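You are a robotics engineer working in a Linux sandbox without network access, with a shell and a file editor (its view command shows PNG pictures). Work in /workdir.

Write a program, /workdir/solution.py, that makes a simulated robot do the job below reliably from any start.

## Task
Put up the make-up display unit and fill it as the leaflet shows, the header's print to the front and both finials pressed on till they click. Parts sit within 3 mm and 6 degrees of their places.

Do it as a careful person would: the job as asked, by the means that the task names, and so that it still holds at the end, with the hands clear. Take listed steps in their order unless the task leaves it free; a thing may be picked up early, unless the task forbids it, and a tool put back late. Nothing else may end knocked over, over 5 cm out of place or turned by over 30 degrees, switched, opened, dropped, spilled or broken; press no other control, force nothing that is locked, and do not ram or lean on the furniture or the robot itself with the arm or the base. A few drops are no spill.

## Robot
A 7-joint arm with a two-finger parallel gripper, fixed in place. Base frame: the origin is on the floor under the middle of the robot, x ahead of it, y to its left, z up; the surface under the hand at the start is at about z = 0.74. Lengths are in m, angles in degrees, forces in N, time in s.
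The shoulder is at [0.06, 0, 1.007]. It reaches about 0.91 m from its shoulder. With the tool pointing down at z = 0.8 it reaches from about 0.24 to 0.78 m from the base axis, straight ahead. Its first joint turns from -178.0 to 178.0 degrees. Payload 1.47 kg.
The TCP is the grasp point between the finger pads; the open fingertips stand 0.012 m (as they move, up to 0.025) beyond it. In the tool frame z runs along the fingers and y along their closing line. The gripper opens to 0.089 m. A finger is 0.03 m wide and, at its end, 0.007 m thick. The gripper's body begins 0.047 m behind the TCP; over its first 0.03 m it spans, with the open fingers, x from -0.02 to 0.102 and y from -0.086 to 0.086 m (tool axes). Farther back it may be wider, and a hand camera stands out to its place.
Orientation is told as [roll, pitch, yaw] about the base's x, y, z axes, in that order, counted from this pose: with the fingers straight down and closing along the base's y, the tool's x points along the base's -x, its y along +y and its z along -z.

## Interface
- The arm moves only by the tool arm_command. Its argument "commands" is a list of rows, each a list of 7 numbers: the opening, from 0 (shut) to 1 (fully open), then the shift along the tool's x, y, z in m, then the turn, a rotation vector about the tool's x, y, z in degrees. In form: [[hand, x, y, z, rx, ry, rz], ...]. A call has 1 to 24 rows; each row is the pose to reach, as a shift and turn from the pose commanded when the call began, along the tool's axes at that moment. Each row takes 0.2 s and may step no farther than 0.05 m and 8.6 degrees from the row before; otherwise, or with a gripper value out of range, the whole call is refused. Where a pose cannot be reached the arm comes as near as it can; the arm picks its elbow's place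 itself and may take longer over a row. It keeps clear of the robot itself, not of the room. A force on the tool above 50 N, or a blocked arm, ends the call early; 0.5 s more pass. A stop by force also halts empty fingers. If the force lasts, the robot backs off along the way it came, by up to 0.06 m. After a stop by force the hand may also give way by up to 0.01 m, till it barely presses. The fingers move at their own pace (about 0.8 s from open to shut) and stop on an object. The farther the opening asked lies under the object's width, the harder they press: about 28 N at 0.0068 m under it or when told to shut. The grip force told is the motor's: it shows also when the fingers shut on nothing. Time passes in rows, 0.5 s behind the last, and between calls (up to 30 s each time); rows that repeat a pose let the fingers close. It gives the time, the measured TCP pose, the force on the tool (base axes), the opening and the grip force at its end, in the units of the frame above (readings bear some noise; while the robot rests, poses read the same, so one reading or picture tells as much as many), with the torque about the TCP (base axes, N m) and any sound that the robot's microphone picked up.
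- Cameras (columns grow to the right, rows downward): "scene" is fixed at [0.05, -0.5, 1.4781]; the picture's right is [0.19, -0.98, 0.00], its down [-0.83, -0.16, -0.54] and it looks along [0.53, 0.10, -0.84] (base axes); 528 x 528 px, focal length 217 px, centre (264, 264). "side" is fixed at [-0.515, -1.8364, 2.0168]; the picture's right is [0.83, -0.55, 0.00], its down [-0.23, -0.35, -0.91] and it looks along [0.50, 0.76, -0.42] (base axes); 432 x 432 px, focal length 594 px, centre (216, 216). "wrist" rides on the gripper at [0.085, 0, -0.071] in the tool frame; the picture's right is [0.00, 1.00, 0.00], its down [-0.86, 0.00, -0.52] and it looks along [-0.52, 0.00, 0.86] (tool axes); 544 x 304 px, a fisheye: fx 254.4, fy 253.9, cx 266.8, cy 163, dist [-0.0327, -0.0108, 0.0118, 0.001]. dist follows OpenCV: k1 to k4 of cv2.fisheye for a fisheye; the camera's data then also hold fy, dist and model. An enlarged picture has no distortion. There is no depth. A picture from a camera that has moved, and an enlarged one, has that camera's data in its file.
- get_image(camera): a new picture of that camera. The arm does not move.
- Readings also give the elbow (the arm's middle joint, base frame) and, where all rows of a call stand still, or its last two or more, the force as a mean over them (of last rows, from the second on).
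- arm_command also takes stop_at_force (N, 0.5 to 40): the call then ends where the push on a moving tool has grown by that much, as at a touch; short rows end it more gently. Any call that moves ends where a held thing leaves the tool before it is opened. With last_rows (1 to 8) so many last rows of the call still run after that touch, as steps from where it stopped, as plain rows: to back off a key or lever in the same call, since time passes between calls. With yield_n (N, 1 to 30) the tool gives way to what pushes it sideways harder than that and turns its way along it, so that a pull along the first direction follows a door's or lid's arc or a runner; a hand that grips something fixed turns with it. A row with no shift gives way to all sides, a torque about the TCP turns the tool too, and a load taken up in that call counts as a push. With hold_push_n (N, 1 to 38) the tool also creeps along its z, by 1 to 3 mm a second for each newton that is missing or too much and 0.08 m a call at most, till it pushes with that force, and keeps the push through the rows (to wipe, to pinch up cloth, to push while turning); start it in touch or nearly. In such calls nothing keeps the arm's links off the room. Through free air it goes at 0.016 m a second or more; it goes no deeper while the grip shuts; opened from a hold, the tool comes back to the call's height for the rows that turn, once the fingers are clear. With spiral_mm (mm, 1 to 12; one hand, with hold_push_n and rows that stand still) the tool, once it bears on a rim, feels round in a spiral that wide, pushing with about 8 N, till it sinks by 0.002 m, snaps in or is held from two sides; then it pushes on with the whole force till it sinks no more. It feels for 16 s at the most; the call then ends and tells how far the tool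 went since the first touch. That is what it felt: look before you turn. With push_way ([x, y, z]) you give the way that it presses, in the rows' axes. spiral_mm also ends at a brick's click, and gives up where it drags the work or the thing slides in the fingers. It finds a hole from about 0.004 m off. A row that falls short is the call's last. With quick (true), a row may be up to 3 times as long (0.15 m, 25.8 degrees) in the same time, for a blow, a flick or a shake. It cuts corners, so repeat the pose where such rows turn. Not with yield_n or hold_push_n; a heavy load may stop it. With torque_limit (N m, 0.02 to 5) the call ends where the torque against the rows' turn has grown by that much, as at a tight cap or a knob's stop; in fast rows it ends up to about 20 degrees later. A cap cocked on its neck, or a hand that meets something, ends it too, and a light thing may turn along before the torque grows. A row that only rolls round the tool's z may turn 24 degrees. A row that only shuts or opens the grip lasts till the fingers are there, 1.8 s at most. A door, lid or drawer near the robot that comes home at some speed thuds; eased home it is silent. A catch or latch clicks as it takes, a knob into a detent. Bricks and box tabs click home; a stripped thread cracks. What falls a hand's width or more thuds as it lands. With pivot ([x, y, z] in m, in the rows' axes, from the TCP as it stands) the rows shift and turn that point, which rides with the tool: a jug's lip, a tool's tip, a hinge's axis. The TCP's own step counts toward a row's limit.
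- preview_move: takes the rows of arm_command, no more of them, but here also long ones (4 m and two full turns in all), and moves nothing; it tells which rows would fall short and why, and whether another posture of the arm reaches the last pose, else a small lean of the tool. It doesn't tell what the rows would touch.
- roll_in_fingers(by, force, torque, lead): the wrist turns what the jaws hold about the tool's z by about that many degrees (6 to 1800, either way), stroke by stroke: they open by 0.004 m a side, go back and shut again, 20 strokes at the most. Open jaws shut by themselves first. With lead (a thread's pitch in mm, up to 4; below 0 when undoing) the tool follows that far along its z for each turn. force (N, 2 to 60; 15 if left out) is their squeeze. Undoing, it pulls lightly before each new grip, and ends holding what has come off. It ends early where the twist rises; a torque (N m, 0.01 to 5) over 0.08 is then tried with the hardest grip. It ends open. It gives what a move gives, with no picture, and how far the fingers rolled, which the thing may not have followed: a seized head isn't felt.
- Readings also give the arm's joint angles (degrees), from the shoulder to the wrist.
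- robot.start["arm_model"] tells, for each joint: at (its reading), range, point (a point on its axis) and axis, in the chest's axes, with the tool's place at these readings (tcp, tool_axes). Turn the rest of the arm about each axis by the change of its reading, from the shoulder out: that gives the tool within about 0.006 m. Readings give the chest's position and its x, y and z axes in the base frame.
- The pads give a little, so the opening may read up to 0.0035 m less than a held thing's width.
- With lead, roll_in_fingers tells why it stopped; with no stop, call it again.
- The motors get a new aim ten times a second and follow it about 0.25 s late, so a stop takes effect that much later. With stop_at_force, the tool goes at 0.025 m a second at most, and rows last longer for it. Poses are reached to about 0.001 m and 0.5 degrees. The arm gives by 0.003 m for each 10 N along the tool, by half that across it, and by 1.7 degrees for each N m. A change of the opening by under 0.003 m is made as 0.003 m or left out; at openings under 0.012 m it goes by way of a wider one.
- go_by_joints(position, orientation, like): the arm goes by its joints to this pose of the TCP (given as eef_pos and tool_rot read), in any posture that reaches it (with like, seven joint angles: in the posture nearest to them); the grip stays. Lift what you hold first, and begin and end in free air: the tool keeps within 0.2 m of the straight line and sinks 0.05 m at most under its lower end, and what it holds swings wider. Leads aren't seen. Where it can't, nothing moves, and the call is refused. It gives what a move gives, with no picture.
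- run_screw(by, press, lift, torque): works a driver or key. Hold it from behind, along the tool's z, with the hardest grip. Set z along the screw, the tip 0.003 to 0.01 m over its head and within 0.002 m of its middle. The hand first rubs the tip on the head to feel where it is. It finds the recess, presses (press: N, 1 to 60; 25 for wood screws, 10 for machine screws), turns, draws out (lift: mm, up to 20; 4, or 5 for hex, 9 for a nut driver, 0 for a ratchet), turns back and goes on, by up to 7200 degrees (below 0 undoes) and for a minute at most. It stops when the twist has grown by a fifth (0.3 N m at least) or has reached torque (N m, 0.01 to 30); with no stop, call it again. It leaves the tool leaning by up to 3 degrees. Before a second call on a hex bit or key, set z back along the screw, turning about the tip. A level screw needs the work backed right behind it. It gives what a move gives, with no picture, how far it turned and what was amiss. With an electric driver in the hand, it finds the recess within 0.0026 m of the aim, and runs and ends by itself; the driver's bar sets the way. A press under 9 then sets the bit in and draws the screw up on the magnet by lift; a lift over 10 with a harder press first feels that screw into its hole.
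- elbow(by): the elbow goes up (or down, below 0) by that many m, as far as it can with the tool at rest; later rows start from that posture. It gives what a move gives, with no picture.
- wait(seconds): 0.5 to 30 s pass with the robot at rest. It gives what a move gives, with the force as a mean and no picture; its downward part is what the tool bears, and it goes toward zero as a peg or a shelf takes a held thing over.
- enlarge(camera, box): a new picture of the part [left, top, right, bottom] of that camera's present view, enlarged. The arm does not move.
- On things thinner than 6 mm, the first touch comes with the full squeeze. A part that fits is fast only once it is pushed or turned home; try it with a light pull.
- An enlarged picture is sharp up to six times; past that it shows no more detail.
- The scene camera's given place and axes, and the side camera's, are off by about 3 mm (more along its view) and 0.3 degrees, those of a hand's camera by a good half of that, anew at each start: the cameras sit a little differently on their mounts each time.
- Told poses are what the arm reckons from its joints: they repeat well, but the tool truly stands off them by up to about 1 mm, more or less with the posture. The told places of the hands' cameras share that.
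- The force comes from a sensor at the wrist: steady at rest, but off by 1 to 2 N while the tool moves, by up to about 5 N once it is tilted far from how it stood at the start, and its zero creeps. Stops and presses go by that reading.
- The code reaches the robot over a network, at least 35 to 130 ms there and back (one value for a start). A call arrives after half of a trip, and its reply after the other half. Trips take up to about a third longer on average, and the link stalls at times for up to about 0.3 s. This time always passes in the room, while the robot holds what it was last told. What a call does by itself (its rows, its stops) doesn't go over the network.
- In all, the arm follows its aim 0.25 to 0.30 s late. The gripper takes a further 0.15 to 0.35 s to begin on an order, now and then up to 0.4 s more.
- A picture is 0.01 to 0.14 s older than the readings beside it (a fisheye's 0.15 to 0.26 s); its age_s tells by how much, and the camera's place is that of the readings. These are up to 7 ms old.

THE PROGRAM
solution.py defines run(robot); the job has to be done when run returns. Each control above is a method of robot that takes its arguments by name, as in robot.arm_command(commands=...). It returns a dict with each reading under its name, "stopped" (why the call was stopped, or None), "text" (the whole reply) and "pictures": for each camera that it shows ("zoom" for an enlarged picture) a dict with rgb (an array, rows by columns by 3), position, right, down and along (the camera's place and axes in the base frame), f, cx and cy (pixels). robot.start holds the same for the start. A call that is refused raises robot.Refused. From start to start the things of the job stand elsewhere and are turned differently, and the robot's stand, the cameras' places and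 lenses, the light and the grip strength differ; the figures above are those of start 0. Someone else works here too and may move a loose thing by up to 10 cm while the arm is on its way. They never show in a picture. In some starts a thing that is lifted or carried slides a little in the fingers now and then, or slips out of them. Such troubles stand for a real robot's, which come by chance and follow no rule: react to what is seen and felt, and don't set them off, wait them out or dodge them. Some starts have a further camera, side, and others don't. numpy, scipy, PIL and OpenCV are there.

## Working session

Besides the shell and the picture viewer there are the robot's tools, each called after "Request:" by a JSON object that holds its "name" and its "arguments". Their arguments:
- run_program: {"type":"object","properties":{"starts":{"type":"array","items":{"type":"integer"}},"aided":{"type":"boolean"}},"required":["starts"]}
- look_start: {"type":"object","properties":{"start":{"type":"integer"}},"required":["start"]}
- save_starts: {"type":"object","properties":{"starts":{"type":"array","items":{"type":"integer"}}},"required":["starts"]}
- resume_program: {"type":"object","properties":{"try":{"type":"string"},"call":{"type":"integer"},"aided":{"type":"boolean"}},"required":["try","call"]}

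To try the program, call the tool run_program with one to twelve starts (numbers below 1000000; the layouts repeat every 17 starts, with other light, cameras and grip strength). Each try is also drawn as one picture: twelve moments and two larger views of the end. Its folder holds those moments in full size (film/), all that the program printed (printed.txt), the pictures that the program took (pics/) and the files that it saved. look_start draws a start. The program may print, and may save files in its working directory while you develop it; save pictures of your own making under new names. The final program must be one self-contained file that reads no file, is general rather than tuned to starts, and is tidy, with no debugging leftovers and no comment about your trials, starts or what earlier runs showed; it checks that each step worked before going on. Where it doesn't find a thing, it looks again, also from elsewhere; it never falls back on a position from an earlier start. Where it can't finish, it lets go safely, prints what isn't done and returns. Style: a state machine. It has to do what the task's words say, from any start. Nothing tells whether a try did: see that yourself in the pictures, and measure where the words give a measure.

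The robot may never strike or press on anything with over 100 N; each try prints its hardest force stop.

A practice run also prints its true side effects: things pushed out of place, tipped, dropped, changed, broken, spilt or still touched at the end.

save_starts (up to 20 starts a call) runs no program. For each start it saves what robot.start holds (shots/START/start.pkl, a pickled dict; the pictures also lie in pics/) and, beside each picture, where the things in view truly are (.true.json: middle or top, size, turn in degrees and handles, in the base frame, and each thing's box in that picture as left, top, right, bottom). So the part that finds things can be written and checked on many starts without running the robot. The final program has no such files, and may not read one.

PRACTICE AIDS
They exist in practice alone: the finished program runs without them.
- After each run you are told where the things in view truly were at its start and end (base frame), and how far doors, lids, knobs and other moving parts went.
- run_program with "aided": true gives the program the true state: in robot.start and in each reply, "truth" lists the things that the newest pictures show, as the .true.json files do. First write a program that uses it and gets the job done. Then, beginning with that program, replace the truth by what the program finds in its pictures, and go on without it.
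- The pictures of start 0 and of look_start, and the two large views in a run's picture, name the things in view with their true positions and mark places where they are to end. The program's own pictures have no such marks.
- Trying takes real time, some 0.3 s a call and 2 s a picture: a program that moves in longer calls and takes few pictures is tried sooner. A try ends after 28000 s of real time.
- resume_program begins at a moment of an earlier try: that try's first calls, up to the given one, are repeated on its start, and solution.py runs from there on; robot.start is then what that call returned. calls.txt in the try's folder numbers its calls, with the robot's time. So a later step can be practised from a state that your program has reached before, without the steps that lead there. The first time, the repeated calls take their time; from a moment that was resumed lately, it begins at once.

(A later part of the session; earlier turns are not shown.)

```bash
cd /workdir && cat src/45_scene.py src/50_reach.py
```

```text
# ------------------------------------------------------------- the whole scene

FIXTURES = [("base", "base"), ("leaflet", "leaflet"), ("first mat", "mat"), ("second mat", "mat")]
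SEARCH_ORDER = ["base", "leaflet", "mat", "header", "post", "rail", "pot", "bottle", "lipstick", "finial"]
DULL_PAINTS = ("beige", "brown")  # looked for last, when what resembles them is accounted for
HEAP_CELL, HEAP_SLOPE = 0.005, 1.6
NEAR = (2, 2, 2, 3, 3, 3)  # slack of a thing that should be where it was


def inventory():
    things = ([Thing(name, SHAPES[kind], np.eye(4)) for name, kind in FIXTURES]
              + [Thing(seat.name, SHAPES[seat.kind], np.eye(4), seat.paint) for seat in SEATS])
    return sorted(things, key=lambda t: (SEARCH_ORDER.index(t.kind), t.paint in DULL_PAINTS))


def equal_turns(shape, step=15):
    """The turns about its own z that leave a shape as it is."""
    return turn(np.arange(0, 360, 360 / shape.symmetry if shape.symmetry else step)[:, None] * Z)


def turned_like(shape, frame, model):
    """The pose that equals frame for this shape and is turned most like the model."""
    if not shape.symmetry:
        return pose(place_of(frame), (turn(swing(model[:3, 2], frame[:3, 2])) @ model)[:3, :3])
    frames = frame @ equal_turns(shape)
    return frames[(frames[:, :3, 0] @ model[:3, 0]).argmax()]


def upright(frame):
    return pose(place_of(frame), (turn(swing(frame[:3, 2], Z)) @ frame)[:3, :3])


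def paint_seen(thing, colours, others):
    """What share of the thing's visible main colour the pictures bear out, and how much of it is in view."""
    points, normals, paints = thing.shape.skin
    main = paints == thing.shape.solids[0].paint
    points, normals = apply(thing.pose, points[main]), normals[main] @ thing.pose[:3, :3].T
    agree = seen = 0.0
    for c in colours:
        sight = unit(c.view.eye - points)
        pixels = c.view.project(points)
        areas = np.maximum(dot(sight, normals), 0) * c.view.inside(pixels)
        if areas.any():
            areas *= ~c.view.hidden(points + sight * 2 * MM, others) * (1 - c.view.sample(c.like("glare"), pixels))
            agree += areas @ c.view.sample(c.like(thing.paint or thing.shape.solids[0].paint), pixels)
            seen += areas.sum()
    return agree / max(seen, 1e-6), seen


def print_contrast(header, views):
    """How much the brightness varies over the face of the header that should bear the print."""
    grid = np.stack(np.meshgrid(spread(80, 2), -2, 62 + spread(28, 2)), -1).reshape(-1, 3) * MM
    points, spreads = apply(header.pose, grid), []
    for view in views:
        pixels = view.project(points)
        shown = view.inside(pixels) & ~view.hidden(points, [])
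        if shown.mean() > 0.5 and unit(header.middle - view.eye) @ header.pose[:3, 1] > 0.2:
            shades = view.sample(view.shade, pixels[shown]).mean(-1)
            spreads.append(np.median(shades) - np.percentile(shades, 4))
    return min(spreads, default=None)


class Scene:
    """What is known of the table and the things on it."""

    def __init__(self):
        self.things, self.table, self.grey = {}, None, None
        self.heap = np.zeros((0, 3))
        self.rng = np.random.default_rng(0)

    def put(self, thing):
        self.things[thing.name] = thing

    def besides(self, *names):
        return [thing for name, thing in self.things.items() if name not in names]

    def with_heap_lower(self, by):
        """The cloth is lower than its outline lets it seem."""
        scene = copy(self)
        scene.heap = self.heap - by * Z
        return scene

    def missing(self):
        return [thing for thing in inventory() if thing.name not in self.things]

    # ---- seats

    def carriers(self, seat):
        """The things that a seat is in; none while they aren't in place themselves."""
        if seat.carrier == "base":
            return [self.things["base"]]
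        names = {"rail": ["rail"], "posts": ["left post", "right post"],
                 "post": [seat.name.replace("finial", "post")]}[seat.carrier]
        carriers = [self.occupant(s) for s in SEATS if s.name in names]
        return carriers if all(carriers) else []

    def seat_pose(self, seat):
        """Where a part stands when it is home."""
        frames = [turned_like(c.shape, c.pose, self.things["base"].pose) for c in self.carriers(seat)]
        if not frames:
            return None
        mouths = [apply(frame, seat.mouth[None])[0] for frame in frames]
        across = mouths[-1] - mouths[0] if len(frames) > 1 else frames[0][:3, 0]
        return pose(np.mean(mouths, axis=0) - seat.depth * Z) @ turn(bearing(across) * Z)

    def occupant(self, seat):
        """The part that sits in a seat, if it is the right one."""
        goal = self.seat_pose(seat)
        for thing in self.things.values() if goal is not None else ():
            if (thing.kind, thing.paint) == (seat.kind, seat.paint):
                distance, angle = apart(turned_like(thing.shape, thing.pose, goal), goal)
                if distance < 7 * MM and angle < 8 and thing.pose[2, 3] - goal[2, 3] < 4 * MM:
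                    return thing
        return None

    # ---- recognition

    def _colours(self, views):
        self.grey = table_grey(views)
        colours = [Colours(view, self.grey) for view in views]
        self.table = table_extent(colours)
        for c in colours:
            c.keep_to(self.table)
        return colours

    def find_base(self, views):
        colours = self._colours(views)
        result = search(inventory()[0], colours, [], self.table, self.rng)
        if result:
            self.put(result.thing)
        return self.things.get("base")

    def recognise(self, views):
        """Brings everything up to date with these pictures of the whole table."""
        colours = self._colours(views)
        results = [(thing, self._confirm(thing, colours)) for thing in self.things.values()]
        self.things = {}
        for thing, result in results:
            if result and np.abs(result.thing.corners - thing.corners).max() < 2.5 * MM:
                self._keep(thing, colours)
            elif result:
                self._accept(result.thing, colours)
        for thing in self.missing():
            results = [self._confirm(thing.at(frame), colours, SURE_FIT) for frame in self._likely_poses(thing)]
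            result = (max(filter(None, results), key=edge_merit, default=None)
                      or search(thing, colours, self.besides(), self.table, self.rng))
            if result:
                self._accept(result.thing, colours)
        self._find_holders()
        self._find_heap(colours)

    def _confirm(self, thing, colours, share=GOOD_FIT):
        """The fit of a thing that is about where it is thought to be, or None."""
        if thing.kind == "leaflet":
            score, seen = colour_score(thing, thing.pose, colours)
            return Fit(thing, 1, 1, 1) if score > 0.4 * seen else None
        others = self.besides(thing.name)
        views = [c.view for c in colours if c.view.fisheye is None]
        result = fit(thing, views, others, 0.004, NEAR if may_tumble(thing.shape) else (3, 3, 0.5, 0.2, 0.2, 2))
        painted = thing.kind == "header" or paint_seen(result.thing, colours, others)[0] > 0.15
        return result if painted and convincing(result, share) and not overlaps(result.thing, others) else None

    def _accept(self, thing, colours):
        views = [c.view for c in colours if c.view.fisheye is None]
        if may_tumble(thing.shape):
            thing = self.settled(thing, views)
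        if thing.kind == "header":
            other_way = thing.at(thing.pose @ turn(180 * Z))
            front, back = print_contrast(thing, views), print_contrast(other_way, views)
            if (0.1 if back is None else back) > (0.1 if front is None else front):
                thing = other_way
        self._keep(thing, colours)

    def _keep(self, thing, colours):
        self.put(thing)
        for c in colours:
            c.cover(thing)

    def settled(self, thing, views):
        """A thing that stands or lies about flat on the table or on a mat is put flat on it."""
        up = thing.pose[2, :3]
        face = np.sign(up) * (np.abs(up) == np.abs(up).max())
        if not thing.shape.symmetry and abs(up[2]) < 0.5:
            face = unit(up * [1, 1, 0])
        flat = pose(thing.middle) @ turn(swing(thing.pose[:3, :3] @ face, Z)) @ pose(-thing.middle) @ thing.pose
        for level in (TABLE_Z, TABLE_Z + MAT_TOP * MM):
            rested = thing.at(shifted(flat, (level - lowest(thing.shape, flat)) * Z))
            if np.abs(rested.corners - thing.corners)[:, 2].max() < 2.5 * MM:
                return fit(rested, views, self.besides(thing.name), 0.002, (2, 2, 0.2, 0.1, 0.1, 3)).thing
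        sunk = max(TABLE_Z - lowest(thing.shape, thing.pose), 0)
        return thing.at(shifted(thing.pose, sunk * Z))

    def _holder_poses(self, kind):
        """For each mat and way round: where it would hold a post or the header."""
        places = {"post": POST_HOLDERS, "header": [HEADER_STAND]}.get(kind, [])
        return [(mat.at(frame), frame @ pose(np.array([*place, MAT_TOP]) * MM))
                for mat in self.things.values() if mat.kind == "mat"
                for frame in mat.pose @ equal_turns(mat.shape) for place in places]

    def _likely_poses(self, thing):
        seated = [self.seat_pose(seat) for seat in SEATS
                  if (seat.kind, seat.paint) == (thing.kind, thing.paint) and "base" in self.things]
        return [frame for _, frame in self._holder_poses(thing.kind)] + [f for f in seated if f is not None]

    def _find_holders(self):
        for thing in self.besides():
            for mat, frame in self._holder_poses(thing.kind):
                if apart(frame, thing.pose)[0] < 0.01:
                    self.put(Thing(mat.name, HOLDER_MAT, mat.pose))

    def _find_heap(self, colours):
        """The top of the space that the cloth may fill: no view shows anything else through it."""
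        masks = []
        for c in colours:
            cloth = cv2.morphologyEx(c.like("cloth") * c.free, cv2.MORPH_CLOSE, c.window(0.04))
            masks.append(np.maximum(cloth, 1 - c.free))
        axes = [np.arange(low, high, HEAP_CELL) for low, high in AREA.T + [[0, 0.15], [0, 0]]]
        ground = np.stack([*np.meshgrid(*axes), np.full((len(axes[1]), len(axes[0])), TABLE_Z + HEAP_CELL)], -1)
        share, seen = paint_share(ground, "cloth", colours)
        patches, _ = ndimage.label(ndimage.binary_opening((share > 0.5) & (seen > 0.5), iterations=2))
        large = (np.bincount(patches.ravel()) * HEAP_CELL ** 2 > 0.005)[patches] & (patches > 0)
        under = ndimage.binary_dilation(ndimage.binary_fill_holes(large), iterations=2)
        self.heap = np.zeros((0, 3))
        if under.any():
            heights = np.arange(0, 0.13, HEAP_CELL)
            points = ground[under][:, None] + heights[:, None] * Z
            against = sum(c.view.sample(mask, c.view.project(points)) < 0.15 for c, mask in zip(colours, masks))
            filled, inside = np.logical_and.accumulate(against < 2, axis=1), under.copy()
            inside[under] = filled[:, 0]
            depth = ndimage.distance_transform_edt(inside)[under] * HEAP_CELL
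            self.heap = points[filled & (heights < HEAP_SLOPE * depth[:, None] + 0.01)]


def calibrate(base, views, mount):
    """The base and the camera's true place on the hand, from pictures taken with the hand turned about its axis.

    The base is fitted to each picture by itself; the answer is what makes these fits agree.
    """
    start = mount
    prior = 1 / np.r_[0.05, 0.05, 0.3 * MM, np.radians([0.2, 0.2, 20]), [2 * MM] * 3, np.radians([0.2] * 3)] ** 2
    for reaches in ((0.003, 0.006, 0.012), (0.002, 0.005), (0.0015,)):
        drift = inverse(start) @ mount
        drift = np.r_[0, 0, base.pose[2, 3] - TABLE_Z, np.radians(swing(Z, base.pose[:3, 2])),
                      place_of(drift), np.radians(turn_of(drift))]
        left, right = np.diag(prior), -prior * drift
        for view in views:
            view.camera = view.tool @ mount
            own = max((fit(base, [view], [], reach, (10, 10, 2, 0.3, 0.3, 5)) for reach in reaches), key=edge_merit)
            if not convincing(own, SURE_FIT):
                continue
            match = match_edges(view, own.thing, visible_outline(view, own.thing, []), MM)
            gaps = match.points - apply(base.pose @ inverse(own.thing.pose), match.points)
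            rows, _ = edge_equations(match, base.middle, MM / 2)
            camera_rows, weights = edge_equations(match, view.eye, MM / 2)
            rows = np.hstack([rows, -camera_rows @ np.kron(np.eye(2), view.camera[:3, :3])])
            left += 4 * rows.T @ (rows * weights[:, None])
            right += 4 * rows.T @ (weights * (match.offsets + dot(match.normals, gaps)))
        step = np.linalg.solve(left, right)
        base = base.at(nudged(base.pose, step[:6], base.middle))
        mount = mount @ nudged(np.eye(4), step[6:], np.zeros(3))
    return base, mount


# ------------------------------------------------------------- the arm's reach

SHOULDER = np.array([0.06, 0, 1.007])
UPPER_ARM, FOREARM = np.array([0.293, 0.0525]), np.array([0.3425, 0.0775])  # along and across
WRIST_BACK, WRIST_ASIDE = 0.247, 0.076
STRETCH = (0.26, 0.641)  # from the shoulder to the wrist
FINGERS_DOWN = pose(axes=np.diag([-1.0, 1, -1]))
Posture = namedtuple("Posture", "angles stretch wrist")


def posture(tool):
    """The arm's joint angles for tool poses, with the elbow up."""
    z = tool[..., :3, 2]
    flange = place_of(tool) - WRIST_BACK * z - SHOULDER
    upper, lower = np.linalg.norm(UPPER_ARM), np.linalg.norm(FOREARM)
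    bends = np.arctan2(*UPPER_ARM[::-1]), np.arctan2(*FOREARM[::-1])
    forearm = unit(flange * [1, 1, 0])
    for _ in range(12):
        aside = unit(forearm - dot(forearm, z)[..., None] * z)
        wrist = flange - WRIST_ASIDE * aside
        stretch, q1 = np.linalg.norm(wrist, axis=-1), np.arctan2(wrist[..., 1], wrist[..., 0])
        q2 = (np.arccos(wrist[..., 2] / stretch) - bends[0]
              - np.arccos(np.clip((upper ** 2 + stretch ** 2 - lower ** 2) / (2 * upper * stretch), -1, 1)))
        q4 = np.arccos(np.clip((stretch ** 2 - upper ** 2 - lower ** 2) / (2 * upper * lower), -1, 1)) + sum(bends)
        forearm = np.sin(q2 + q4)[..., None] * heading(np.degrees(q1)) + np.cos(q2 + q4)[..., None] * Z
    axis4, axis6 = heading(np.degrees(q1) + 90), unit(np.cross(forearm, z))
    q5 = np.arctan2(dot(np.cross(axis4, axis6), forearm), dot(axis4, axis6))
    q6 = np.arccos(np.clip(dot(forearm, z), -1, 1))
    q7 = np.arctan2(-dot(aside, tool[..., :3, 1]), dot(aside, tool[..., :3, 0]))
    return Posture(np.degrees(np.stack([q1, q2, 0 * q1, q4, q5, q6, q7], -1)), stretch, wrist + SHOULDER)


def reachable(tool, spare=0.0):
    """Whether the arm gets there; spare (0 to 1) keeps it further from its limits."""
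    angles, stretch, _ = posture(tool)
    return ((stretch > STRETCH[0] + 0.02 * spare) & (stretch < STRETCH[1] - 0.004 * spare)
            & (np.abs(angles[..., 4]) < 110 - 15 * spare) & (np.abs(angles[..., 5] - 90) < 75 - 7 * spare)
            & (np.abs(angles[..., 6]) < 160 - 15 * spare))


def leaning(lean, twist):
    """The tool's turn from its lean off the vertical (a rotation vector) and its twist about that."""
    return turn(lean) @ turn(np.multiply.outer(twist, Z)) @ FINGERS_DOWN


def lean_and_twist(tool):
    """The twist is counted so that going from one to another never winds the last joint up."""
    lean = swing(-Z, tool[:3, 2])
    outward = bearing(place_of(tool) - SHOULDER)
    return lean, outward + (bearing((turn(-lean) @ tool)[:3, 1]) - 90 - outward) % 360


def line(start, goal, step, angle):
    """Poses on the straight way to a goal, without the start."""
    (lean_a, twist_a), (lean_b, twist_b) = lean_and_twist(start), lean_and_twist(goal)
    way = place_of(goal) - place_of(start)
    count = int(max(np.linalg.norm(way) / step, np.hypot(np.linalg.norm(lean_b - lean_a), twist_b - twist_a) / angle))
    s = np.arange(1, count + 2) / (count + 1)
    return shifted(leaning(lean_a + np.outer(s, lean_b - lean_a), twist_a + s * (twist_b - twist_a)),
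                   place_of(start) + np.outer(s, way))


def looking(eye, target, top):
    """The tool pose that has the camera at eye looking at target, with the picture's top toward a bearing."""
    along = unit(np.subtract(target, eye))
    right = unit(np.cross(along, heading(top)))
    return pose(eye, np.column_stack([right, np.cross(along, right), along])) @ inverse(CAMERA_MOUNT)


# --------------------------------------------------------- room for the hand

CELL = 0.001
MAP = np.array([[0.1, -0.8], [1.15, 0.8]])
# Room to the side and underneath (mm) and what having it is worth. The first is a must.
GRADES = [(1, 1, 0), (2.5, 1.2, 3), (4, 1.2, 2), (7, 1.5, 1.2), (11, 2, 0.6)]
BODY_ROOM = 4 * MM  # more room under all but the fingers
TRAVEL_ROOM = [(22, 20), (11, 10)]
WRIST_RADIUS = 0.065


def cells(points):
    return np.clip(np.rint((points[..., :2] - MAP[0]) / CELL), 0, np.rint((MAP[1] - MAP[0]) / CELL)).astype(np.int32)


@lru_cache(maxsize=100)
def top_view(thing):
    """The cells that a thing covers and the heights of its top there."""
    low, high = cells(thing.corners.min(0) - CELL), cells(thing.corners.max(0) + CELL) + 1
    grid = np.moveaxis(np.mgrid[low[0]:high[0], low[1]:high[1]], 0, -1) * CELL + MAP[0]
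    back, sky = inverse(thing.pose), 2.0
    starts = apply(back, np.c_[grid.reshape(-1, 2), np.full(grid.size // 2, sky)])
    heights = sky - thing.shape.first_hit(starts, -back[:3, 2])
    return np.s_[low[0]:high[0], low[1]:high[1]], heights.reshape(grid.shape[:2]).astype(np.float32)


@lru_cache(maxsize=None)
def surface(shape):
    """Points all over a shape, closer together near its origin's level."""
    points = []
    for s in shape.solids:
        step = np.clip(0.06 * (abs(s.centre[2]) + s.half.max()), 3.5 * MM, 10 * MM)
        ticks = [np.linspace(-1, 1, int(2 * h / step) + 2) for h in s.half]
        grid = np.stack(np.meshgrid(*ticks), -1).reshape(-1, 3)
        grid = grid[np.abs(grid).max(1) == 1]
        if s.round:
            grid[:, :2] /= np.maximum(np.hypot(*grid.T[:2]), 1)[:, None]
        points.append(s.centre + s.half * grid)
    points = np.vstack(points)
    return points[shape.distance(points) > -0.2 * MM]


@lru_cache(maxsize=None)
def hand_points(opening, shut):
    """Points on the hand as it goes from one opening to another."""
    fingers = surface(hand_shape(shut))
    return np.vstack([surface(hand_shape(opening)), fingers[fingers[:, 2] > -0.015]])


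class Relief:
    """How high things stand over each spot of the table. What is above that has a free way up."""

    def __init__(self, scene, *left_out):
        heights = np.full(cells(MAP[1]) + 1, TABLE_Z, np.float32)
        np.maximum.at(heights, tuple(cells(scene.heap).T), scene.heap[:, 2])
        heights = cv2.dilate(heights, np.ones((round(HEAP_CELL / CELL),) * 2))
        for thing in scene.besides(*left_out):
            window, top = top_view(thing)
            heights[window] = np.maximum(heights[window], top)
        self._grown = {0: heights}

    def grown(self, radius):
        """The heights with everything widened by a radius in mm."""
        if radius not in self._grown:
            known = max(r for r in self._grown if r < radius)
            more = min(radius - known, 6)
            ticks = np.arange(-int(more), int(more) + 1)
            disc = np.hypot(ticks, ticks[:, None]) <= more + 0.3
            self._grown[known + more] = cv2.dilate(self._grown[known], disc.astype(np.uint8))
            return self.grown(radius)
        return self._grown[radius]

    def lack(self, tools, points, rooms, extra=0.0):
        """For each room (side, under) and pose: by how much the points would have to rise to have it."""
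        maps, out = [self.grown(side) for side, *_ in rooms], []
        for chunk in np.array_split(tools, len(tools) // 100 + 1):
            world = apply(chunk, points)
            index = cells(world) @ np.array([maps[0].shape[1], 1], np.int32)
            out.append([(heights.take(index) - world[..., 2] + extra).max(-1) + room[1] * MM
                        for heights, room in zip(maps, rooms)])
        return np.concatenate(out, axis=1)

    def grade(self, tools, points):
        """A mark for the room that the hand has at these poses; -inf where it has none."""
        roomy = self.lack(tools, points, GRADES, BODY_ROOM * (points[:, 2] < -0.02)) < 0
        wrists = posture(tools).wrist
        free = wrists[:, 2] - WRIST_RADIUS > self.grown(50)[tuple(cells(wrists).T)]
        return np.where(roomy[0] & free, np.array(GRADES)[:, 2] @ roomy, -np.inf)

    def route(self, start, goal, points, floor):
        """Poses from above the start to above the goal that take the points over everything; or None.

        Where the arm's reach allows it, they also keep over the floor.
        """
        middle = (place_of(start) + place_of(goal)) / 2
        (_, twist_a), (_, twist_b) = lean_and_twist(start), lean_and_twist(goal)
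        detours = [shifted(leaning(np.zeros(3), (twist_a + twist_b) / 2),
                           heading(bearing(middle)) * out + middle[2] * Z) for out in (0.5, 0.6, 0.42)]
        for room, level in zip(TRAVEL_ROOM[:1] + TRAVEL_ROOM, (floor, TABLE_Z, TABLE_Z)):
            for stops in [[start, goal]] + [[start, detour, goal] for detour in detours]:
                path = np.concatenate([start[None]] + [line(a, b, 0.012, 4) for a, b in zip(stops, stops[1:])])
                rise = np.maximum(self.lack(path, points, [room])[0], level - apply(path, points)[..., 2].min(-1))
                path[:, 2, 3] = arch(path[:, 2, 3] + np.maximum(rise, 0))
                if reachable(path).all() and np.abs(np.diff(posture(path).angles, axis=0)).max() < 45:
                    return path
        return None


def arch(heights):
    """The lowest curve without a dip that lies over the heights."""
    i, j, k = np.ogrid[(slice(len(heights)),) * 3]
    chords = heights[j] + (heights[k] - heights[j]) * (i - j) / np.maximum(k - j, 1)
    return np.where((j <= i) & (i <= k), chords, 0).max((1, 2))
```

```bash
cd /workdir && cat src/55_plan.py src/60_arm.py; cat dev/common.py dev/rec.py dev/trace.py dev/mkresume.py; cat tr.sh lg.sh
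```

```text
# ------------------------------------------------------------ planning grasps

# A way to take a kind of thing (mm): the bearing of the closing line and the width along it, the heights
# between which the pads bear, how far under the top the fingertips may end, and shifts to the side.
Purchase = namedtuple("Purchase", "bearing width span depths offsets")
PURCHASES = {
    "rail": [Purchase(90, 35, (0, 31), (13, 18), (0, -15, 15, -30, 30))],
    "lipstick": [Purchase(0, 19, (35, 73), (14, 24, 32, 40), (0,)), Purchase(0, 18.5, (1, 33), (50, 62, 72), (0,))],
    "bottle": [Purchase(0, 22.6, (60, 86), (16, 25, 33), (0,)), Purchase(0, 29, (3, 53), (55, 65, 75), (0,))],
    "pot": [Purchase(0, 37, (1, 24), (10, 12, 18, 25, 30), (0,))],
    "post": [Purchase(90, 18, (0, 134), (24, 36, 55), (0,)), Purchase(0, 22, (0, 134), (24, 36, 55), (0,))],
    "header": [Purchase(b, 4, (0, 99), (22, 32), (0, -20, 20, -40, 40)) for b in (90, 270)],
    "finial": [Purchase(0, 24.5, (0.5, 14.4), (15, 17.5, 23.5, 28), (0,))],
}
PAD_HALF, PAD_LENGTH = 13.5 * MM, 35 * MM
SLACK_OPENING = 9 * MM  # how much wider than the thing the fingers open
LOOK_HEIGHT = 0.045
STEADY_LEAN = 30  # a part goes into its seat only if the fingers lean on it no more than this
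ROOMY, FAIR = 8.0, 2.0  # marks of moves

Hold = namedtuple("Hold", "grip width lean cost")  # grip: the tool's pose in the thing's axes
Move = namedtuple("Move", "thing hold pick place seat mark")  # without a seat the thing is only set down


def opening_for(hold):
    return max(hold.width + SLACK_OPENING, 15 * MM)


def hand_around(hold):
    return hand_points(opening_for(hold), hold.width)


@lru_cache(maxsize=None)
def holds(kind):
    """All the ways to have a kind of thing between the pads."""
    shape, found = SHAPES[kind], []
    for bearing_, width, span, depths, offsets in PURCHASES[kind]:
        hand, tip = surface(hand_shape(width * MM)), fingertip(width * MM)
        top = pose(shape.height * Z) @ turn((bearing_ - 90) * Z) @ FINGERS_DOWN
        leans = range(-30, 31, 15) if len(offsets) > 1 else range(-150, 151, 15)
        for lean, over, depth, offset in product(leans, (15.5, 11, 7, 4), depths, offsets):
            if over < 15.5 and (lean == 0 or len(offsets) > 1):
                continue
            cos, sin = np.abs(heading(lean)[:2])
            fingertips = np.array([offset + np.sign(lean) * (over - 15.5 * cos), 0, depth - 15.5 * sin]) * MM
            grip = top @ pose(fingertips) @ turn(lean * Y) @ pose(-tip * Z)
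            axis = np.outer(np.arange(*span), Z * MM) + offset * MM * top[:3, 0]
            x, _, z = apply(inverse(grip), axis).T
            contact = axis[(np.abs(x) < PAD_HALF) & (z < tip) & (z > tip - PAD_LENGTH)]
            room = shape.distance(apply(grip, hand)) - np.where(hand[:, 2] < tip - PAD_LENGTH - 5 * MM, 5 * MM, -MM)
            if len(contact) >= 7 and room.min() > 0:
                lever = np.linalg.norm((contact.mean(0) - shape.middle) * [1, 1, sin])
                found.append(Hold(grip, width * MM, abs(lean), 12 / min(len(contact), 24) + lever / 0.02))
    return found


def approach(tool, height):
    """The tool's pose this far back on its way down, which runs between the fingers' faces."""
    closing = tool[..., :3, 1]
    return shifted(tool, height * unit(Z - closing[..., 2:] * closing))


def marks(tools, points, carried, relief):
    """How good these poses are for the hand, and the points that it carries, to come down to; -inf if it can't."""
    out = np.full(len(tools), -np.inf)
    lean, slope = angle_between(tools[:, :3, 2], -Z), np.abs(angle_between(tools[:, :3, 1], Z) - 90)
    index = np.flatnonzero((lean < 95) & (slope < 47) & reachable(tools, 1))
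    out[index] = np.minimum(relief.grade(tools[index], points),
                            relief.grade(approach(tools[index], 0.02), points[::3]))
    index = np.flatnonzero(np.isfinite(out))
    sight = np.linspace(place_of(CAMERA_MOUNT), carried.mean(0), 40)[:-8]
    out[index] -= 1.5 * (relief.lack(tools[index], sight, [(7, -10)])[0] > 0)
    rise = relief.lack(tools[index], np.vstack([points[::3], carried]), TRAVEL_ROOM[-1:])[0]
    out[index[~reachable(approach(tools[index], np.maximum(rise, LOOK_HEIGHT)[:, None]), 0.5)]] = -np.inf
    angles, stretch, _ = posture(tools)
    return (out - lean / 20 - slope / 8 - (np.abs(angles[:, 6]) / 110) ** 2
            - np.maximum(stretch - 0.6, 0) * 20 - np.maximum(np.abs(angles[:, 4]) - 45, 0) / 30)


def best_pose(frames, hold, shape, relief):
    """The best of the tool poses that have this hold on a thing at one of the frames, and its mark."""
    tools = frames @ hold.grip
    grades = marks(tools, hand_around(hold), apply(inverse(hold.grip), surface(shape)[::3]), relief)
    return tools[grades.argmax()], grades.max()


def picks(thing, relief, leans):
    """(mark, hold, tool pose) for each hold that can be had on the thing as it is."""
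    frame = thing.pose
    if not thing.shape.symmetry and thing.tilt > 1:
        frame = turned_like(thing.shape, frame, pose(axes=np.column_stack(
            [level := unit(np.cross(Z, frame[:3, 2])), np.cross(frame[:3, 2], level), frame[:3, 2]])))
    found = []
    for hold in holds(thing.kind):
        if leans[0] <= hold.lean <= leans[1]:
            tool, mark = best_pose(frame @ equal_turns(thing.shape), hold, thing.shape, relief)
            if np.isfinite(mark):
                found.append((mark - hold.cost, hold, tool))
    return found


def best_move(thing, options, frames, relief, seat=None):
    """The best way to take the thing by one of the options to one of the frames; or None."""
    best = None
    for mark, hold, pick in sorted(options, key=lambda option: -option[0]):
        if best and mark + sum(grade[2] for grade in GRADES) < best.mark:
            break
        place, more = best_pose(frames, hold, thing.shape, relief)
        if np.isfinite(more) and (best is None or mark + more > best.mark):
            best = Move(thing, hold, pick, place, seat, mark + more)
    return best


def free_spots(scene, relief, near, radius, count=6):
    """Flat places on the table or a mat with much room around them."""
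    coarse, every = relief.grown(4)[::5, ::5], 5 * CELL
    spots = np.dstack([np.moveaxis(np.indices(coarse.shape), 0, -1) * every + MAP[0], coarse])
    inside = ((spots[..., :2] > scene.table[0] + 0.03) & (spots[..., :2] < scene.table[1] - 0.03)).all(-1)
    low = coarse < TABLE_Z + (MAT_TOP + 2) * MM
    even = cv2.morphologyEx(coarse, cv2.MORPH_GRADIENT, np.ones((3, 3))) < 2 * MM
    flat = ndimage.distance_transform_edt(inside & low & even) * every > radius + 0.012
    out = np.linalg.norm(spots[..., :2] - SHOULDER[:2], axis=-1)
    worth = (np.minimum(ndimage.distance_transform_edt(low) * every, 0.09) - 0.5 * np.maximum(np.abs(out - 0.51) - 0.07, 0)
             - 0.1 * np.linalg.norm(spots - near, axis=-1))
    spots, worth, picked = spots[flat], worth[flat], []
    while len(picked) < count and len(spots):
        picked.append(spots[worth.argmax()])
        far = np.linalg.norm(spots - picked[-1], axis=1) > 0.08
        spots, worth = spots[far], worth[far]
    return np.reshape(picked, (-1, 3))


def resting_poses(shape, spots, stances):
    """Poses of a shape that rests in each of the stances with its middle over each of the spots."""
    frames = stances.reshape(-1, 4, 4) @ pose(-shape.middle)
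    frames[:, 2, 3] -= lowest(shape, frames)
    return (pose(spots)[:, None] @ frames).reshape(-1, 4, 4)


def plan_seating(scene, thing, seat):
    relief = Relief(scene, thing.name)
    leans = (0, 90 if thing.kind == "finial" else STEADY_LEAN)
    options = [(mark - hold.lean / 10, hold, pick) for mark, hold, pick in picks(thing, relief, leans)]
    return best_move(thing, options, scene.seat_pose(seat) @ equal_turns(thing.shape), relief, seat)


def plan_standing(scene, thing):
    """The move that stands a thing on a free spot."""
    relief, shape = Relief(scene, thing.name), thing.shape
    spots = free_spots(scene, relief, thing.middle, np.hypot(*shape.corners.T[:2]).max())
    frames = resting_poses(shape, spots, turn(np.arange(0, 360, 20)[:, None] * Z))
    return best_move(thing, picks(thing, relief, (0, 90)), frames, relief)


def plan_laying(scene, thing):
    """The move that lays a thing down where it can be stood up; that is easiest with its top outward."""
    relief, shape = Relief(scene, thing.name), thing.shape
    options, best = picks(thing, relief, (0, 180)), None
    spots = free_spots(scene, relief, thing.middle, shape.radius) if options else []
    for spot, angle in product(spots, (90, -90, 45, -45, 0)):
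        stances = (turn((bearing(spot - SHOULDER) + angle + 90) * Z) @ turn(90 * X)
                   @ turn(np.arange(0, 360, 90)[:, None] * Z))
        move = best_move(thing, options, resting_poses(shape, spot[None], stances), relief)
        then = move and plan_standing(scene, thing.at(move.place @ inverse(move.hold.grip)))
        if then and (best is None or min(move.mark, then.mark) > best.mark):
            best = move._replace(mark=min(move.mark, then.mark))
            if best.mark > 2 * FAIR:
                break
    return best


def plan_clearing(scene, thing, loose):
    """The move that takes a neighbour out of the way of a thing."""
    def order(other):
        frees = bool(picks(thing, Relief(scene, thing.name, other.name), (0, 180)))
        return not frees, np.linalg.norm(other.middle - thing.middle)

    near = [other for other in loose if other is not thing and other.kind != "header"
            and np.linalg.norm(other.middle - thing.middle) < 0.09 + other.shape.radius]
    return next(filter(None, (plan_standing(scene, other) or plan_laying(scene, other)
                              for other in sorted(near, key=order))), None)


def plan_pressing(scene, seat):
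    """The move that sets the shut fingertips on the top of what sits in a seat."""
    thing = scene.occupant(seat)
    hold = Hold(pose((thing.shape.height + fingertip(0)) * Z) @ FINGERS_DOWN, 0.0, 0, 0)
    frames = scene.seat_pose(seat) @ equal_turns(thing.shape)
    tool, mark = best_pose(frames, hold, thing.shape, Relief(scene, thing.name))
    return Move(thing, hold, tool, tool, seat, mark) if np.isfinite(mark) else None


# ------------------------------------------------------------- moving the arm

ROW_STEP, ROW_TURN, MOST_ROWS = 0.046, 8.0, 24
PRESS_STEP = 3 * MM
ELBOW_DRIFT = 20  # of the third joint, before the posture is put right


class Trouble(Exception):
    """Something isn't as it should be; the text says what."""


class Arm:
    def __init__(self, robot):
        self.robot, self.reply, self.mount = robot, robot.start, CAMERA_MOUNT
        self.opening = FULL_OPENING
        self.clicks = 0  # heard so far
        self._lens = None

    @property
    def tool(self):
        axes = Rotation.from_euler("xyz", self.reply["tool_rot"], degrees=True).as_matrix()
        return pose(self.reply["eef_pos"], axes) @ FINGERS_DOWN

    @property
    def width(self):
        return self.reply["gripper_width"]

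    def rows(self, poses, **options):
        """One call through these poses; tells whether it got to the last one unhindered."""
        steps = inverse(self.tool) @ np.asarray(poses)
        rows = np.c_[np.full(len(steps), self.opening / FULL_OPENING), place_of(steps), turn_of(steps)]
        self.reply = self.robot.arm_command(commands=rows.tolist(), **options)
        self.clicks += any(sound in str(self.reply.get("heard")) for sound in ("snap", "click"))
        distance, angle = apart(self.tool, poses[-1])
        return not self.reply["stopped"] and distance < 0.006 and angle < 2.5

    def follow(self, path, step=ROW_STEP, rest=0, **options):
        """Goes along a path of poses that lie close together."""
        while True:
            picked, last = [], self.tool
            while len(picked) < MOST_ROWS - rest and len(path):
                distance, angle = apart(last, path[:60])
                count = max(1, np.logical_and.accumulate((distance <= step) & (angle <= ROW_TURN)).sum())
                last, path = path[count - 1], path[count:]
                picked.append(last)
            if not self.rows(picked + [last] * rest * (not len(path)), **options):
                return False
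            if not len(path):
                return True

    def _path(self, stops, step):
        stops = [self.tool, *stops]
        return np.concatenate([line(a, b, step, 2) for a, b in zip(stops, stops[1:])])

    def go(self, *stops, rest=0, step=ROW_STEP):
        """Goes straight from stop to stop in free air."""
        there = self.follow(self._path(stops, step / 4), step, rest)
        if not (there or self.reply["stopped"]) and apart(self.tool, stops[-1])[0] < 0.02:
            there = self.follow(self._path(stops[-1:], step / 4), step, rest)
        if not there:
            raise Trouble(f"the arm didn't get where it should ({self.reply['stopped'] or 'it fell short'})")

    def feel(self, stops, force, step):
        """Creeps from stop to stop till it is there or touches; tells whether it touched."""
        self.follow(self._path(stops, 0.99 * step), step, stop_at_force=force)
        return bool(self.reply["stopped"])

    def worm_down(self, force):
        """Pushes down, feeling round for the hole if it bears on a rim."""
        tool = self.tool
        self.rows([tool] * 4, hold_push_n=force, spiral_mm=3, push_way=(-tool[2, :3]).tolist())

    def press(self, most):
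        """Pushes down harder step by step till it clicks, and lets up again; tells whether it clicked.

        The arm gives under the load, also sideways, so each step aims at the first place anew.
        """
        start, clicks, zero = self.tool, self.clicks, self.reply["wrist_force"][2]
        wound = np.eye(4)  # how far the commanded pose has got ahead of the tool
        for _ in range(MOST_ROWS):
            goal = shifted(start, (self.tool[2, 3] - start[2, 3] - PRESS_STEP) * Z)
            wound = wound @ inverse(self.tool) @ goal
            self.rows([goal] * 2)
            if (self.clicks > clicks or self.reply["stopped"] or self.reply["wrist_force"][2] - zero > most
                    or start[2, 3] - self.tool[2, 3] > 0.016):
                break
        if not self.reply["stopped"]:
            self.rows(line(self.tool, self.tool @ inverse(wound), 0.01, 2))
        return self.clicks > clicks

    def grip(self, opening):
        self.opening = opening
        self.rows([self.tool])

    def jump(self, goal):
        """Goes by the joints into the posture that the plans count on, if it may. Needs free air."""
        angles = Rotation.from_matrix((goal @ FINGERS_DOWN)[:3, :3]).as_euler("xyz", degrees=True)
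        try:
            self.reply = self.robot.go_by_joints(position=place_of(goal).tolist(), orientation=angles.tolist(),
                                                 like=posture(goal).angles.tolist())
        except self.robot.Refused:
            return False
        return not self.reply["stopped"]

    def keep_elbow_up(self):
        """Straight moves let the elbow wander, till the joints reach their ends."""
        if abs(self.reply["joint angles"][2]) > ELBOW_DRIFT:
            self.reply = self.robot.elbow(by=0.2)

    def wide_view(self):
        self._lens = self.robot.get_image(camera="wrist")["pictures"]["wrist"]
        return View(self._lens, self.width, self.mount)

    def close_view(self, points=None, margin=15):
        """An enlarged picture that takes in the points, or else the whole middle of the view."""
        wide = View(self._lens, self.width, self.mount)
        wide.camera = self.tool @ self.mount
        size = np.array(wide.rgb.shape[1::-1])
        half, centre = size.min() // 2 - 2, wide.centre
        if points is not None:
            pixels = np.clip(wide.project(points), 0, size)
            half = min(half, max(48, np.ptp(pixels, axis=0).max() / 2 + margin))
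            centre = (pixels.min(0) + pixels.max(0)) / 2
        centre = np.clip(centre, half, size - half)
        box = [int(v) for v in (*(centre.round() - int(half)), *(centre.round() + int(half)))]
        return View(self.robot.enlarge(camera="wrist", box=box)["pictures"]["zoom"], self.width, self.mount)
import pickle,glob,os,sys,time,json
_g=globals()
for f in sorted(glob.glob('/workdir/src/*.py')): exec(compile(open(f).read(),f,'exec'),_g)
np.set_printoptions(precision=4,suppress=True,linewidth=200)
def overlay(view,things,others=(),scale=1,reach=None):
    im=cv2.resize(view.rgb,None,fx=scale,fy=scale,interpolation=cv2.INTER_CUBIC).copy()
    for t in things:
        idx=visible_outline(view,t,[o for o in list(things)+list(others) if o is not t])
        if not len(idx): continue
        m=match_edges(view,t,idx,reach or 0.001)
        for p,w,s,o,px in zip(view.project(m.points),m.weight,m.strength,m.offsets,m.pixel):
            good=s>0.3 and abs(o)<max(0.0006,px)
            cv2.circle(im,tuple(int(round(x*16)) for x in (p+0.5)*scale-0.5),int(12*max(1,scale*0.7)),(0,255,0) if good else (255,0,0),-1,cv2.LINE_AA,4)
    return im
def sheet(ims,path,cols=3):
    H=max(i.shape[0] for i in ims); W=max(i.shape[1] for i in ims); rows=-(-len(ims)//cols)
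    M=np.zeros((H*rows,W*min(cols,len(ims)),3),np.uint8)
    for j,i in enumerate(ims): M[H*(j//cols):H*(j//cols)+i.shape[0],W*(j%cols):W*(j%cols)+i.shape[1]]=i
    cv2.imwrite(path,M[...,::-1])
def load_survey(s,kinds='z',mount=None):
    f=sorted(glob.glob(f'/workdir/runs/00[78]_start{s}/out.pkl'))[-1]
    o=pickle.load(open(f,'rb'))[0]
    tr={}
    for c in o.values():
        for t in c['truth'] or []: tr[(t['name'],tuple(t['centre']))]=t
    return [View(o[f'{k}{j}'],0.0888,CAMERA_MOUNT if mount is None else mount) for k in kinds for j in range(8)],list(tr.values())
def truth_things(tr):
    out=[]
    for t in tr:
        n=t['name']; kind={'tester unit base':'base','lipstick rail':'rail','grooved post':'post'}.get(n,n.split()[-1]); paint=n.split()[0] if kind in('lipstick','pot','bottle') else None
        sh=SHAPES[kind]; th=Thing(n,sh,pose(t['centre'])@turn([0,0,t['yaw']])@pose([0,0,-sh.height/2]),paint); th.t=t; out.append(th)
    return out
def load_run_survey(run,n=1):
    d=pickle.load(open(f'/workdir/runs/{run}/dbg/survey{n}.pk','rb')); return [View(p,0.0888,d['mount']) for p in d['pics']],d
def unpack(p):
    sc=Scene(); th,sc.table,sc.heap=p
    for n,(k,P,paint,h) in th.items(): sc.put(Thing(n,HOLDER_MAT if h else SHAPES[k],P,paint))
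    return sc
def load_snap(run,pat='*_choose',i=0):
    d=pickle.load(open(sorted(glob.glob(f'/workdir/runs/{run}/dbg/{pat}.pkl'))[i],'rb')); sc=unpack(d['scene']); sc.grey=d['grey']; return sc,d
def load_pics(run,kind='zoom'):
    return sorted(glob.glob(f'/workdir/runs/{run}/pics/*_{kind}.json'),key=lambda f:int(os.path.basename(f).split('_')[0]))
def load_view(f,opening=0.0888,mount=None):
    d=json.load(open(f)); d['rgb']=cv2.imread(f[:-5]+'.png')[...,::-1].copy(); return View(d,opening,CAMERA_MOUNT if mount is None else mount)
def desc(P): return f'{(place_of(P)*1000).round(1)} tilt {angle_between(P[:3,2],Z):.1f} yaw {bearing(P[:3,0]):.1f}'
def mdesc(m): d=inverse(CAMERA_MOUNT)@m; return f'{(place_of(d)*1000).round(2)} {turn_of(d).round(2)}'
import re
TRUTH={}
for l in open('/workdir/truth_all.txt'): pass
def first_base(run):
    return unpack(pickle.load(open(f'/workdir/runs/{run}/dbg/survey1.pk','rb'))['scene']).things['base']
import time as _time, pickle as _pickle, traceback as _tb
_log=open('log.txt','w')
def note(*a): print(*a,file=_log,flush=True)
np.set_printoptions(precision=4,suppress=True,linewidth=220)
class _Rec:
    def __init__(s,r): s._r=r; s.start=r.start; s.Refused=r.Refused; s.n=0; s.truth={}
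    def __getattr__(s,name):
        def call(**kw):
            s.n+=1
            try: r=getattr(s._r,name)(**kw)
            except s.Refused as e: note(f'#{s.n} {name} REFUSED {e}'); raise
            if name in('get_image','enlarge'): note(f'#{s.n} {name} {kw.get("box","")}')
            else:
                o={k:v for k,v in kw.items() if k not in('commands','like')}
                if 'commands' in kw: o['n']=len(kw['commands']); o['last']=np.round(kw['commands'][-1],4).tolist()
                extra=[l for l in r['text'].split('\n') if not l.startswith(('t:','eef_pos','tool_rot','wrist_force','moment','gripper_','joint angles','elbow','chest'))]
                if 'heard' in r['text']: note('   SOUND',[l for l in r['text'].split('\n') if 'heard' in l])
                note(f'#{s.n} {name} {o} -> t{r["t"]} p{r["eef_pos"]} r{r["tool_rot"]} F{r["wrist_force"]} w{r["gripper_width"]} q{[round(x) for x in r["joint angles"]]} stop={r["stopped"]} | {" ".join(extra)}')
            return r
        return call
_run=run
def run(robot):
    try: _run(_Rec(robot))
    except Exception: note(_tb.format_exc()); print('EXC',_tb.format_exc()[-300:])
import os as _os
_os.makedirs('dbg',exist_ok=True)
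def _desc(P): return f'{(place_of(P)*1000).round(1)} tilt {angle_between(P[:3,2],Z):.1f} yaw {bearing(P[:3,0]):.1f}'
def _overlay(view,things,others=()):
    im=view.rgb.copy()
    for t in things:
        idx=visible_outline(view,t,[o for o in list(things)+list(others) if o.name!=t.name])
        if not len(idx): continue
        m=match_edges(view,t,idx,0.001)
        for p,s,o,px in zip(view.project(m.points),m.strength,m.offsets,m.pixel):
            cv2.circle(im,tuple(int(round(x*16)) for x in p),16,(0,255,0) if s>0.3 and abs(o)<max(0.0005,px) else (255,0,0),-1,cv2.LINE_AA,4)
    return im
def _save(job,tag,im): cv2.imwrite(f'dbg/{job.arm.robot.n:04d}_{tag.replace(" ","_")}.jpg',im[...,::-1],[cv2.IMWRITE_JPEG_QUALITY,88])
def _pack(sc): return ({n:(t.kind,t.pose,t.paint,t.shape is HOLDER_MAT) for n,t in sc.things.items()},sc.table,sc.heap)
def _snap(job):
    m=job.move
    return dict(scene=_pack(job.scene),grey=job.scene.grey,mount=job.arm.mount,grip=job.grip,opening=job.arm.opening,tool=job.arm.tool,width=job.arm.width,
        move=m and dict(thing=(m.thing.name,m.thing.kind,m.thing.pose,m.thing.paint),hold=tuple(m.hold),pick=m.pick,place=m.place,seat=m.seat and m.seat.name))
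def _wrap_state(name):
    f=getattr(Job,name)
    def g(self):
        note(f'== {name} after #{self.arm.robot.n} '+(self.move.thing.name if self.move else ''))
        _pickle.dump(_snap(self),open(f'dbg/{self.arm.robot.n:04d}_{name}.pkl','wb')); t0=_time.process_time()
        try: r=f(self)
        except Trouble as e: note('!! TROUBLE',e); raise
        if name=='choose' and self.move:
            m=self.move; note(f'   plan {m.thing.name} -> {m.seat and m.seat.name} mark {m.mark:.1f} lean {m.hold.lean} w {m.hold.width} grip {(place_of(m.hold.grip)*1000).round(0)} q7 {posture(m.pick).angles[6]:.0f}/{posture(m.place).angles[6]:.0f} cpu {_time.process_time()-t0:.1f}')
        if name=='survey':
            d=inverse(CAMERA_MOUNT)@self.arm.mount; note('   mount',(place_of(d)*1000).round(2),turn_of(d).round(2),'cpu %.0f'%(_time.process_time()-t0),'missing',[t.name for t in self.scene.missing()])
            for t in self.scene.besides(): note('    ',t.name,_desc(t.pose))
        return r
    setattr(Job,name,g)
for _s in State:
    if _s is not State.DONE: _wrap_state(_s.name.lower())
_locate=Job.locate
def locate(self,thing,view,*a,**k):
    held=[] if self.grip is None else [self.held]; new=thing
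    try: new=_locate(self,thing,view,*a,**k); return new
    finally:
        o=self.scene.besides(thing.name)+held; r=fit(new,[view],o,0.001,(.01,)*6)
        note(f'   locate {thing.name} {_desc(new.pose)} moved {((new.middle-thing.middle)*1000).round(1)} share {r.share:.2f}/{r.weakest:.2f}/{r.amount:.0f}')
        _save(self,thing.name,_overlay(view,[new]+held,o))
Job.locate=locate
_lah=Job.look_at_held
def look_at_held(self,view):
    g=self.grip; _lah(self,view); t=self.move.thing.at(view.tool@inverse(self.grip)); r=fit(t,[view],[],0.001,(.01,)*6)
    d=inverse(self.grip)@g; note(f'   held foot shift {((place_of(inverse(self.grip))-place_of(inverse(g)))*1000).round(2)} turn {turn_of(d).round(2)} share {r.share:.2f}/{r.weakest:.2f}/{r.amount:.0f}')
    if not self.move.seat: _save(self,'held',_overlay(view,[t]))
Job.look_at_held=look_at_held
_vinit=View.__init__
def _vi(self,picture,opening,mount): _vinit(self,picture,opening,mount); self.picture=picture
View.__init__=_vi
_recog=Scene.recognise; _nrec=[0]
def recognise(self,views):
    _nrec[0]+=1; _pickle.dump(dict(pics=[v.picture for v in views],mount=inverse(views[0].tool)@views[0].camera,scene=_pack(self)),open(f'dbg/survey{_nrec[0]}.pk','wb')); _recog(self,views)
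Scene.recognise=recognise
_ps=paint_seen
_watch=Job.watch
def watch(self,radius):
    global paint_seen
    out=[]
    def ps(t,c,o):
        r=_ps(t,c,o)
        if r[1]>0.15 and r[0]<0.3:
            f=fit(t,[c[0].view],o,0.002,(1,)*6); out.append(f'{t.name} {r[0]:.2f}/{r[1]:.2f} e{f.share:.2f}/{f.amount:.0f}')
        return r
    paint_seen=ps
    try: _watch(self,radius)
    finally:
        paint_seen=_ps
        if out: note('   watch low:','; '.join(out))
Job.watch=watch
import sys,base64,glob
run,n=sys.argv[1],int(sys.argv[2]); f=sorted(glob.glob(f'/workdir/runs/{run}/dbg/{n:04d}_{sys.argv[3]}.pkl'))[0]
open('/workdir/dev/_resume.py','w').write(f"""import base64 as _b64
_S=_pickle.loads(_b64.b64decode({base64.b64encode(open(f,'rb').read())!r}))
_init=Job.__init__
def _ji(self,robot):
    _init(self,robot); sc=self.scene; th,sc.table,sc.heap=_S['scene']; sc.grey=_S['grey']; robot.n={n}
    for n,(k,P,paint,h) in th.items(): sc.put(Thing(n,HOLDER_MAT if h else SHAPES[k],P,paint))
    self.arm.mount,self.grip,self.arm.opening=_S['mount'],_S['grip'],_S['opening']; m=_S['move']
    if 'eef_pos' not in robot.start: self.arm.reply=robot.wait(seconds=0.5)
    if m: self.move=Move(Thing(m['thing'][0],SHAPES[m['thing'][1]],*m['thing'][2:]),Hold(*m['hold']),m['pick'],m['place'],next((s for s in SEATS if s.name==m['seat']),None),0)
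    self.arm.wide_view()
Job.__init__=_ji
Job.start=lambda self: State.{sys.argv[3].upper()}
""")
#!/bin/sh
# usage: tr.sh run pattern before after [nth]: log lines around a match
f=/workdir/runs/$1/log.txt; n=$(grep -n -e "$2" $f | sed -n "${5:-1}p" | cut -d: -f1)
sed -n "$((n-$3)),$((n+$4))p" $f | grep -v -e get_image -e enlarge | sed "s/'last': \[[^]]*\]//; s/arm_command //; s/joints allow a turn about the tool's z of: \[[^]]*\]//; s/stop=None//; s/mean force: \[[^]]*\]//; s/; the commanded pose.*//; s/'push_way': \[[^]]*\],//; s/ *| *$//" | cut -c1-${W:-200}
#!/bin/sh
# usage: lg.sh run from to  (call numbers)
awk -v a=$2 -v b=$3 '/^#/{n=substr($1,2)+0} n>=a&&n<=b' /workdir/runs/$1/log.txt | grep -v -e get_image -e enlarge | sed "s/'last': //; s/arm_command //; s/joints allow a turn about the tool's z of: \[[^]]*\]//; s/stop=None//; s/mean force/mF/" | cut -c1-${4:-260}
```

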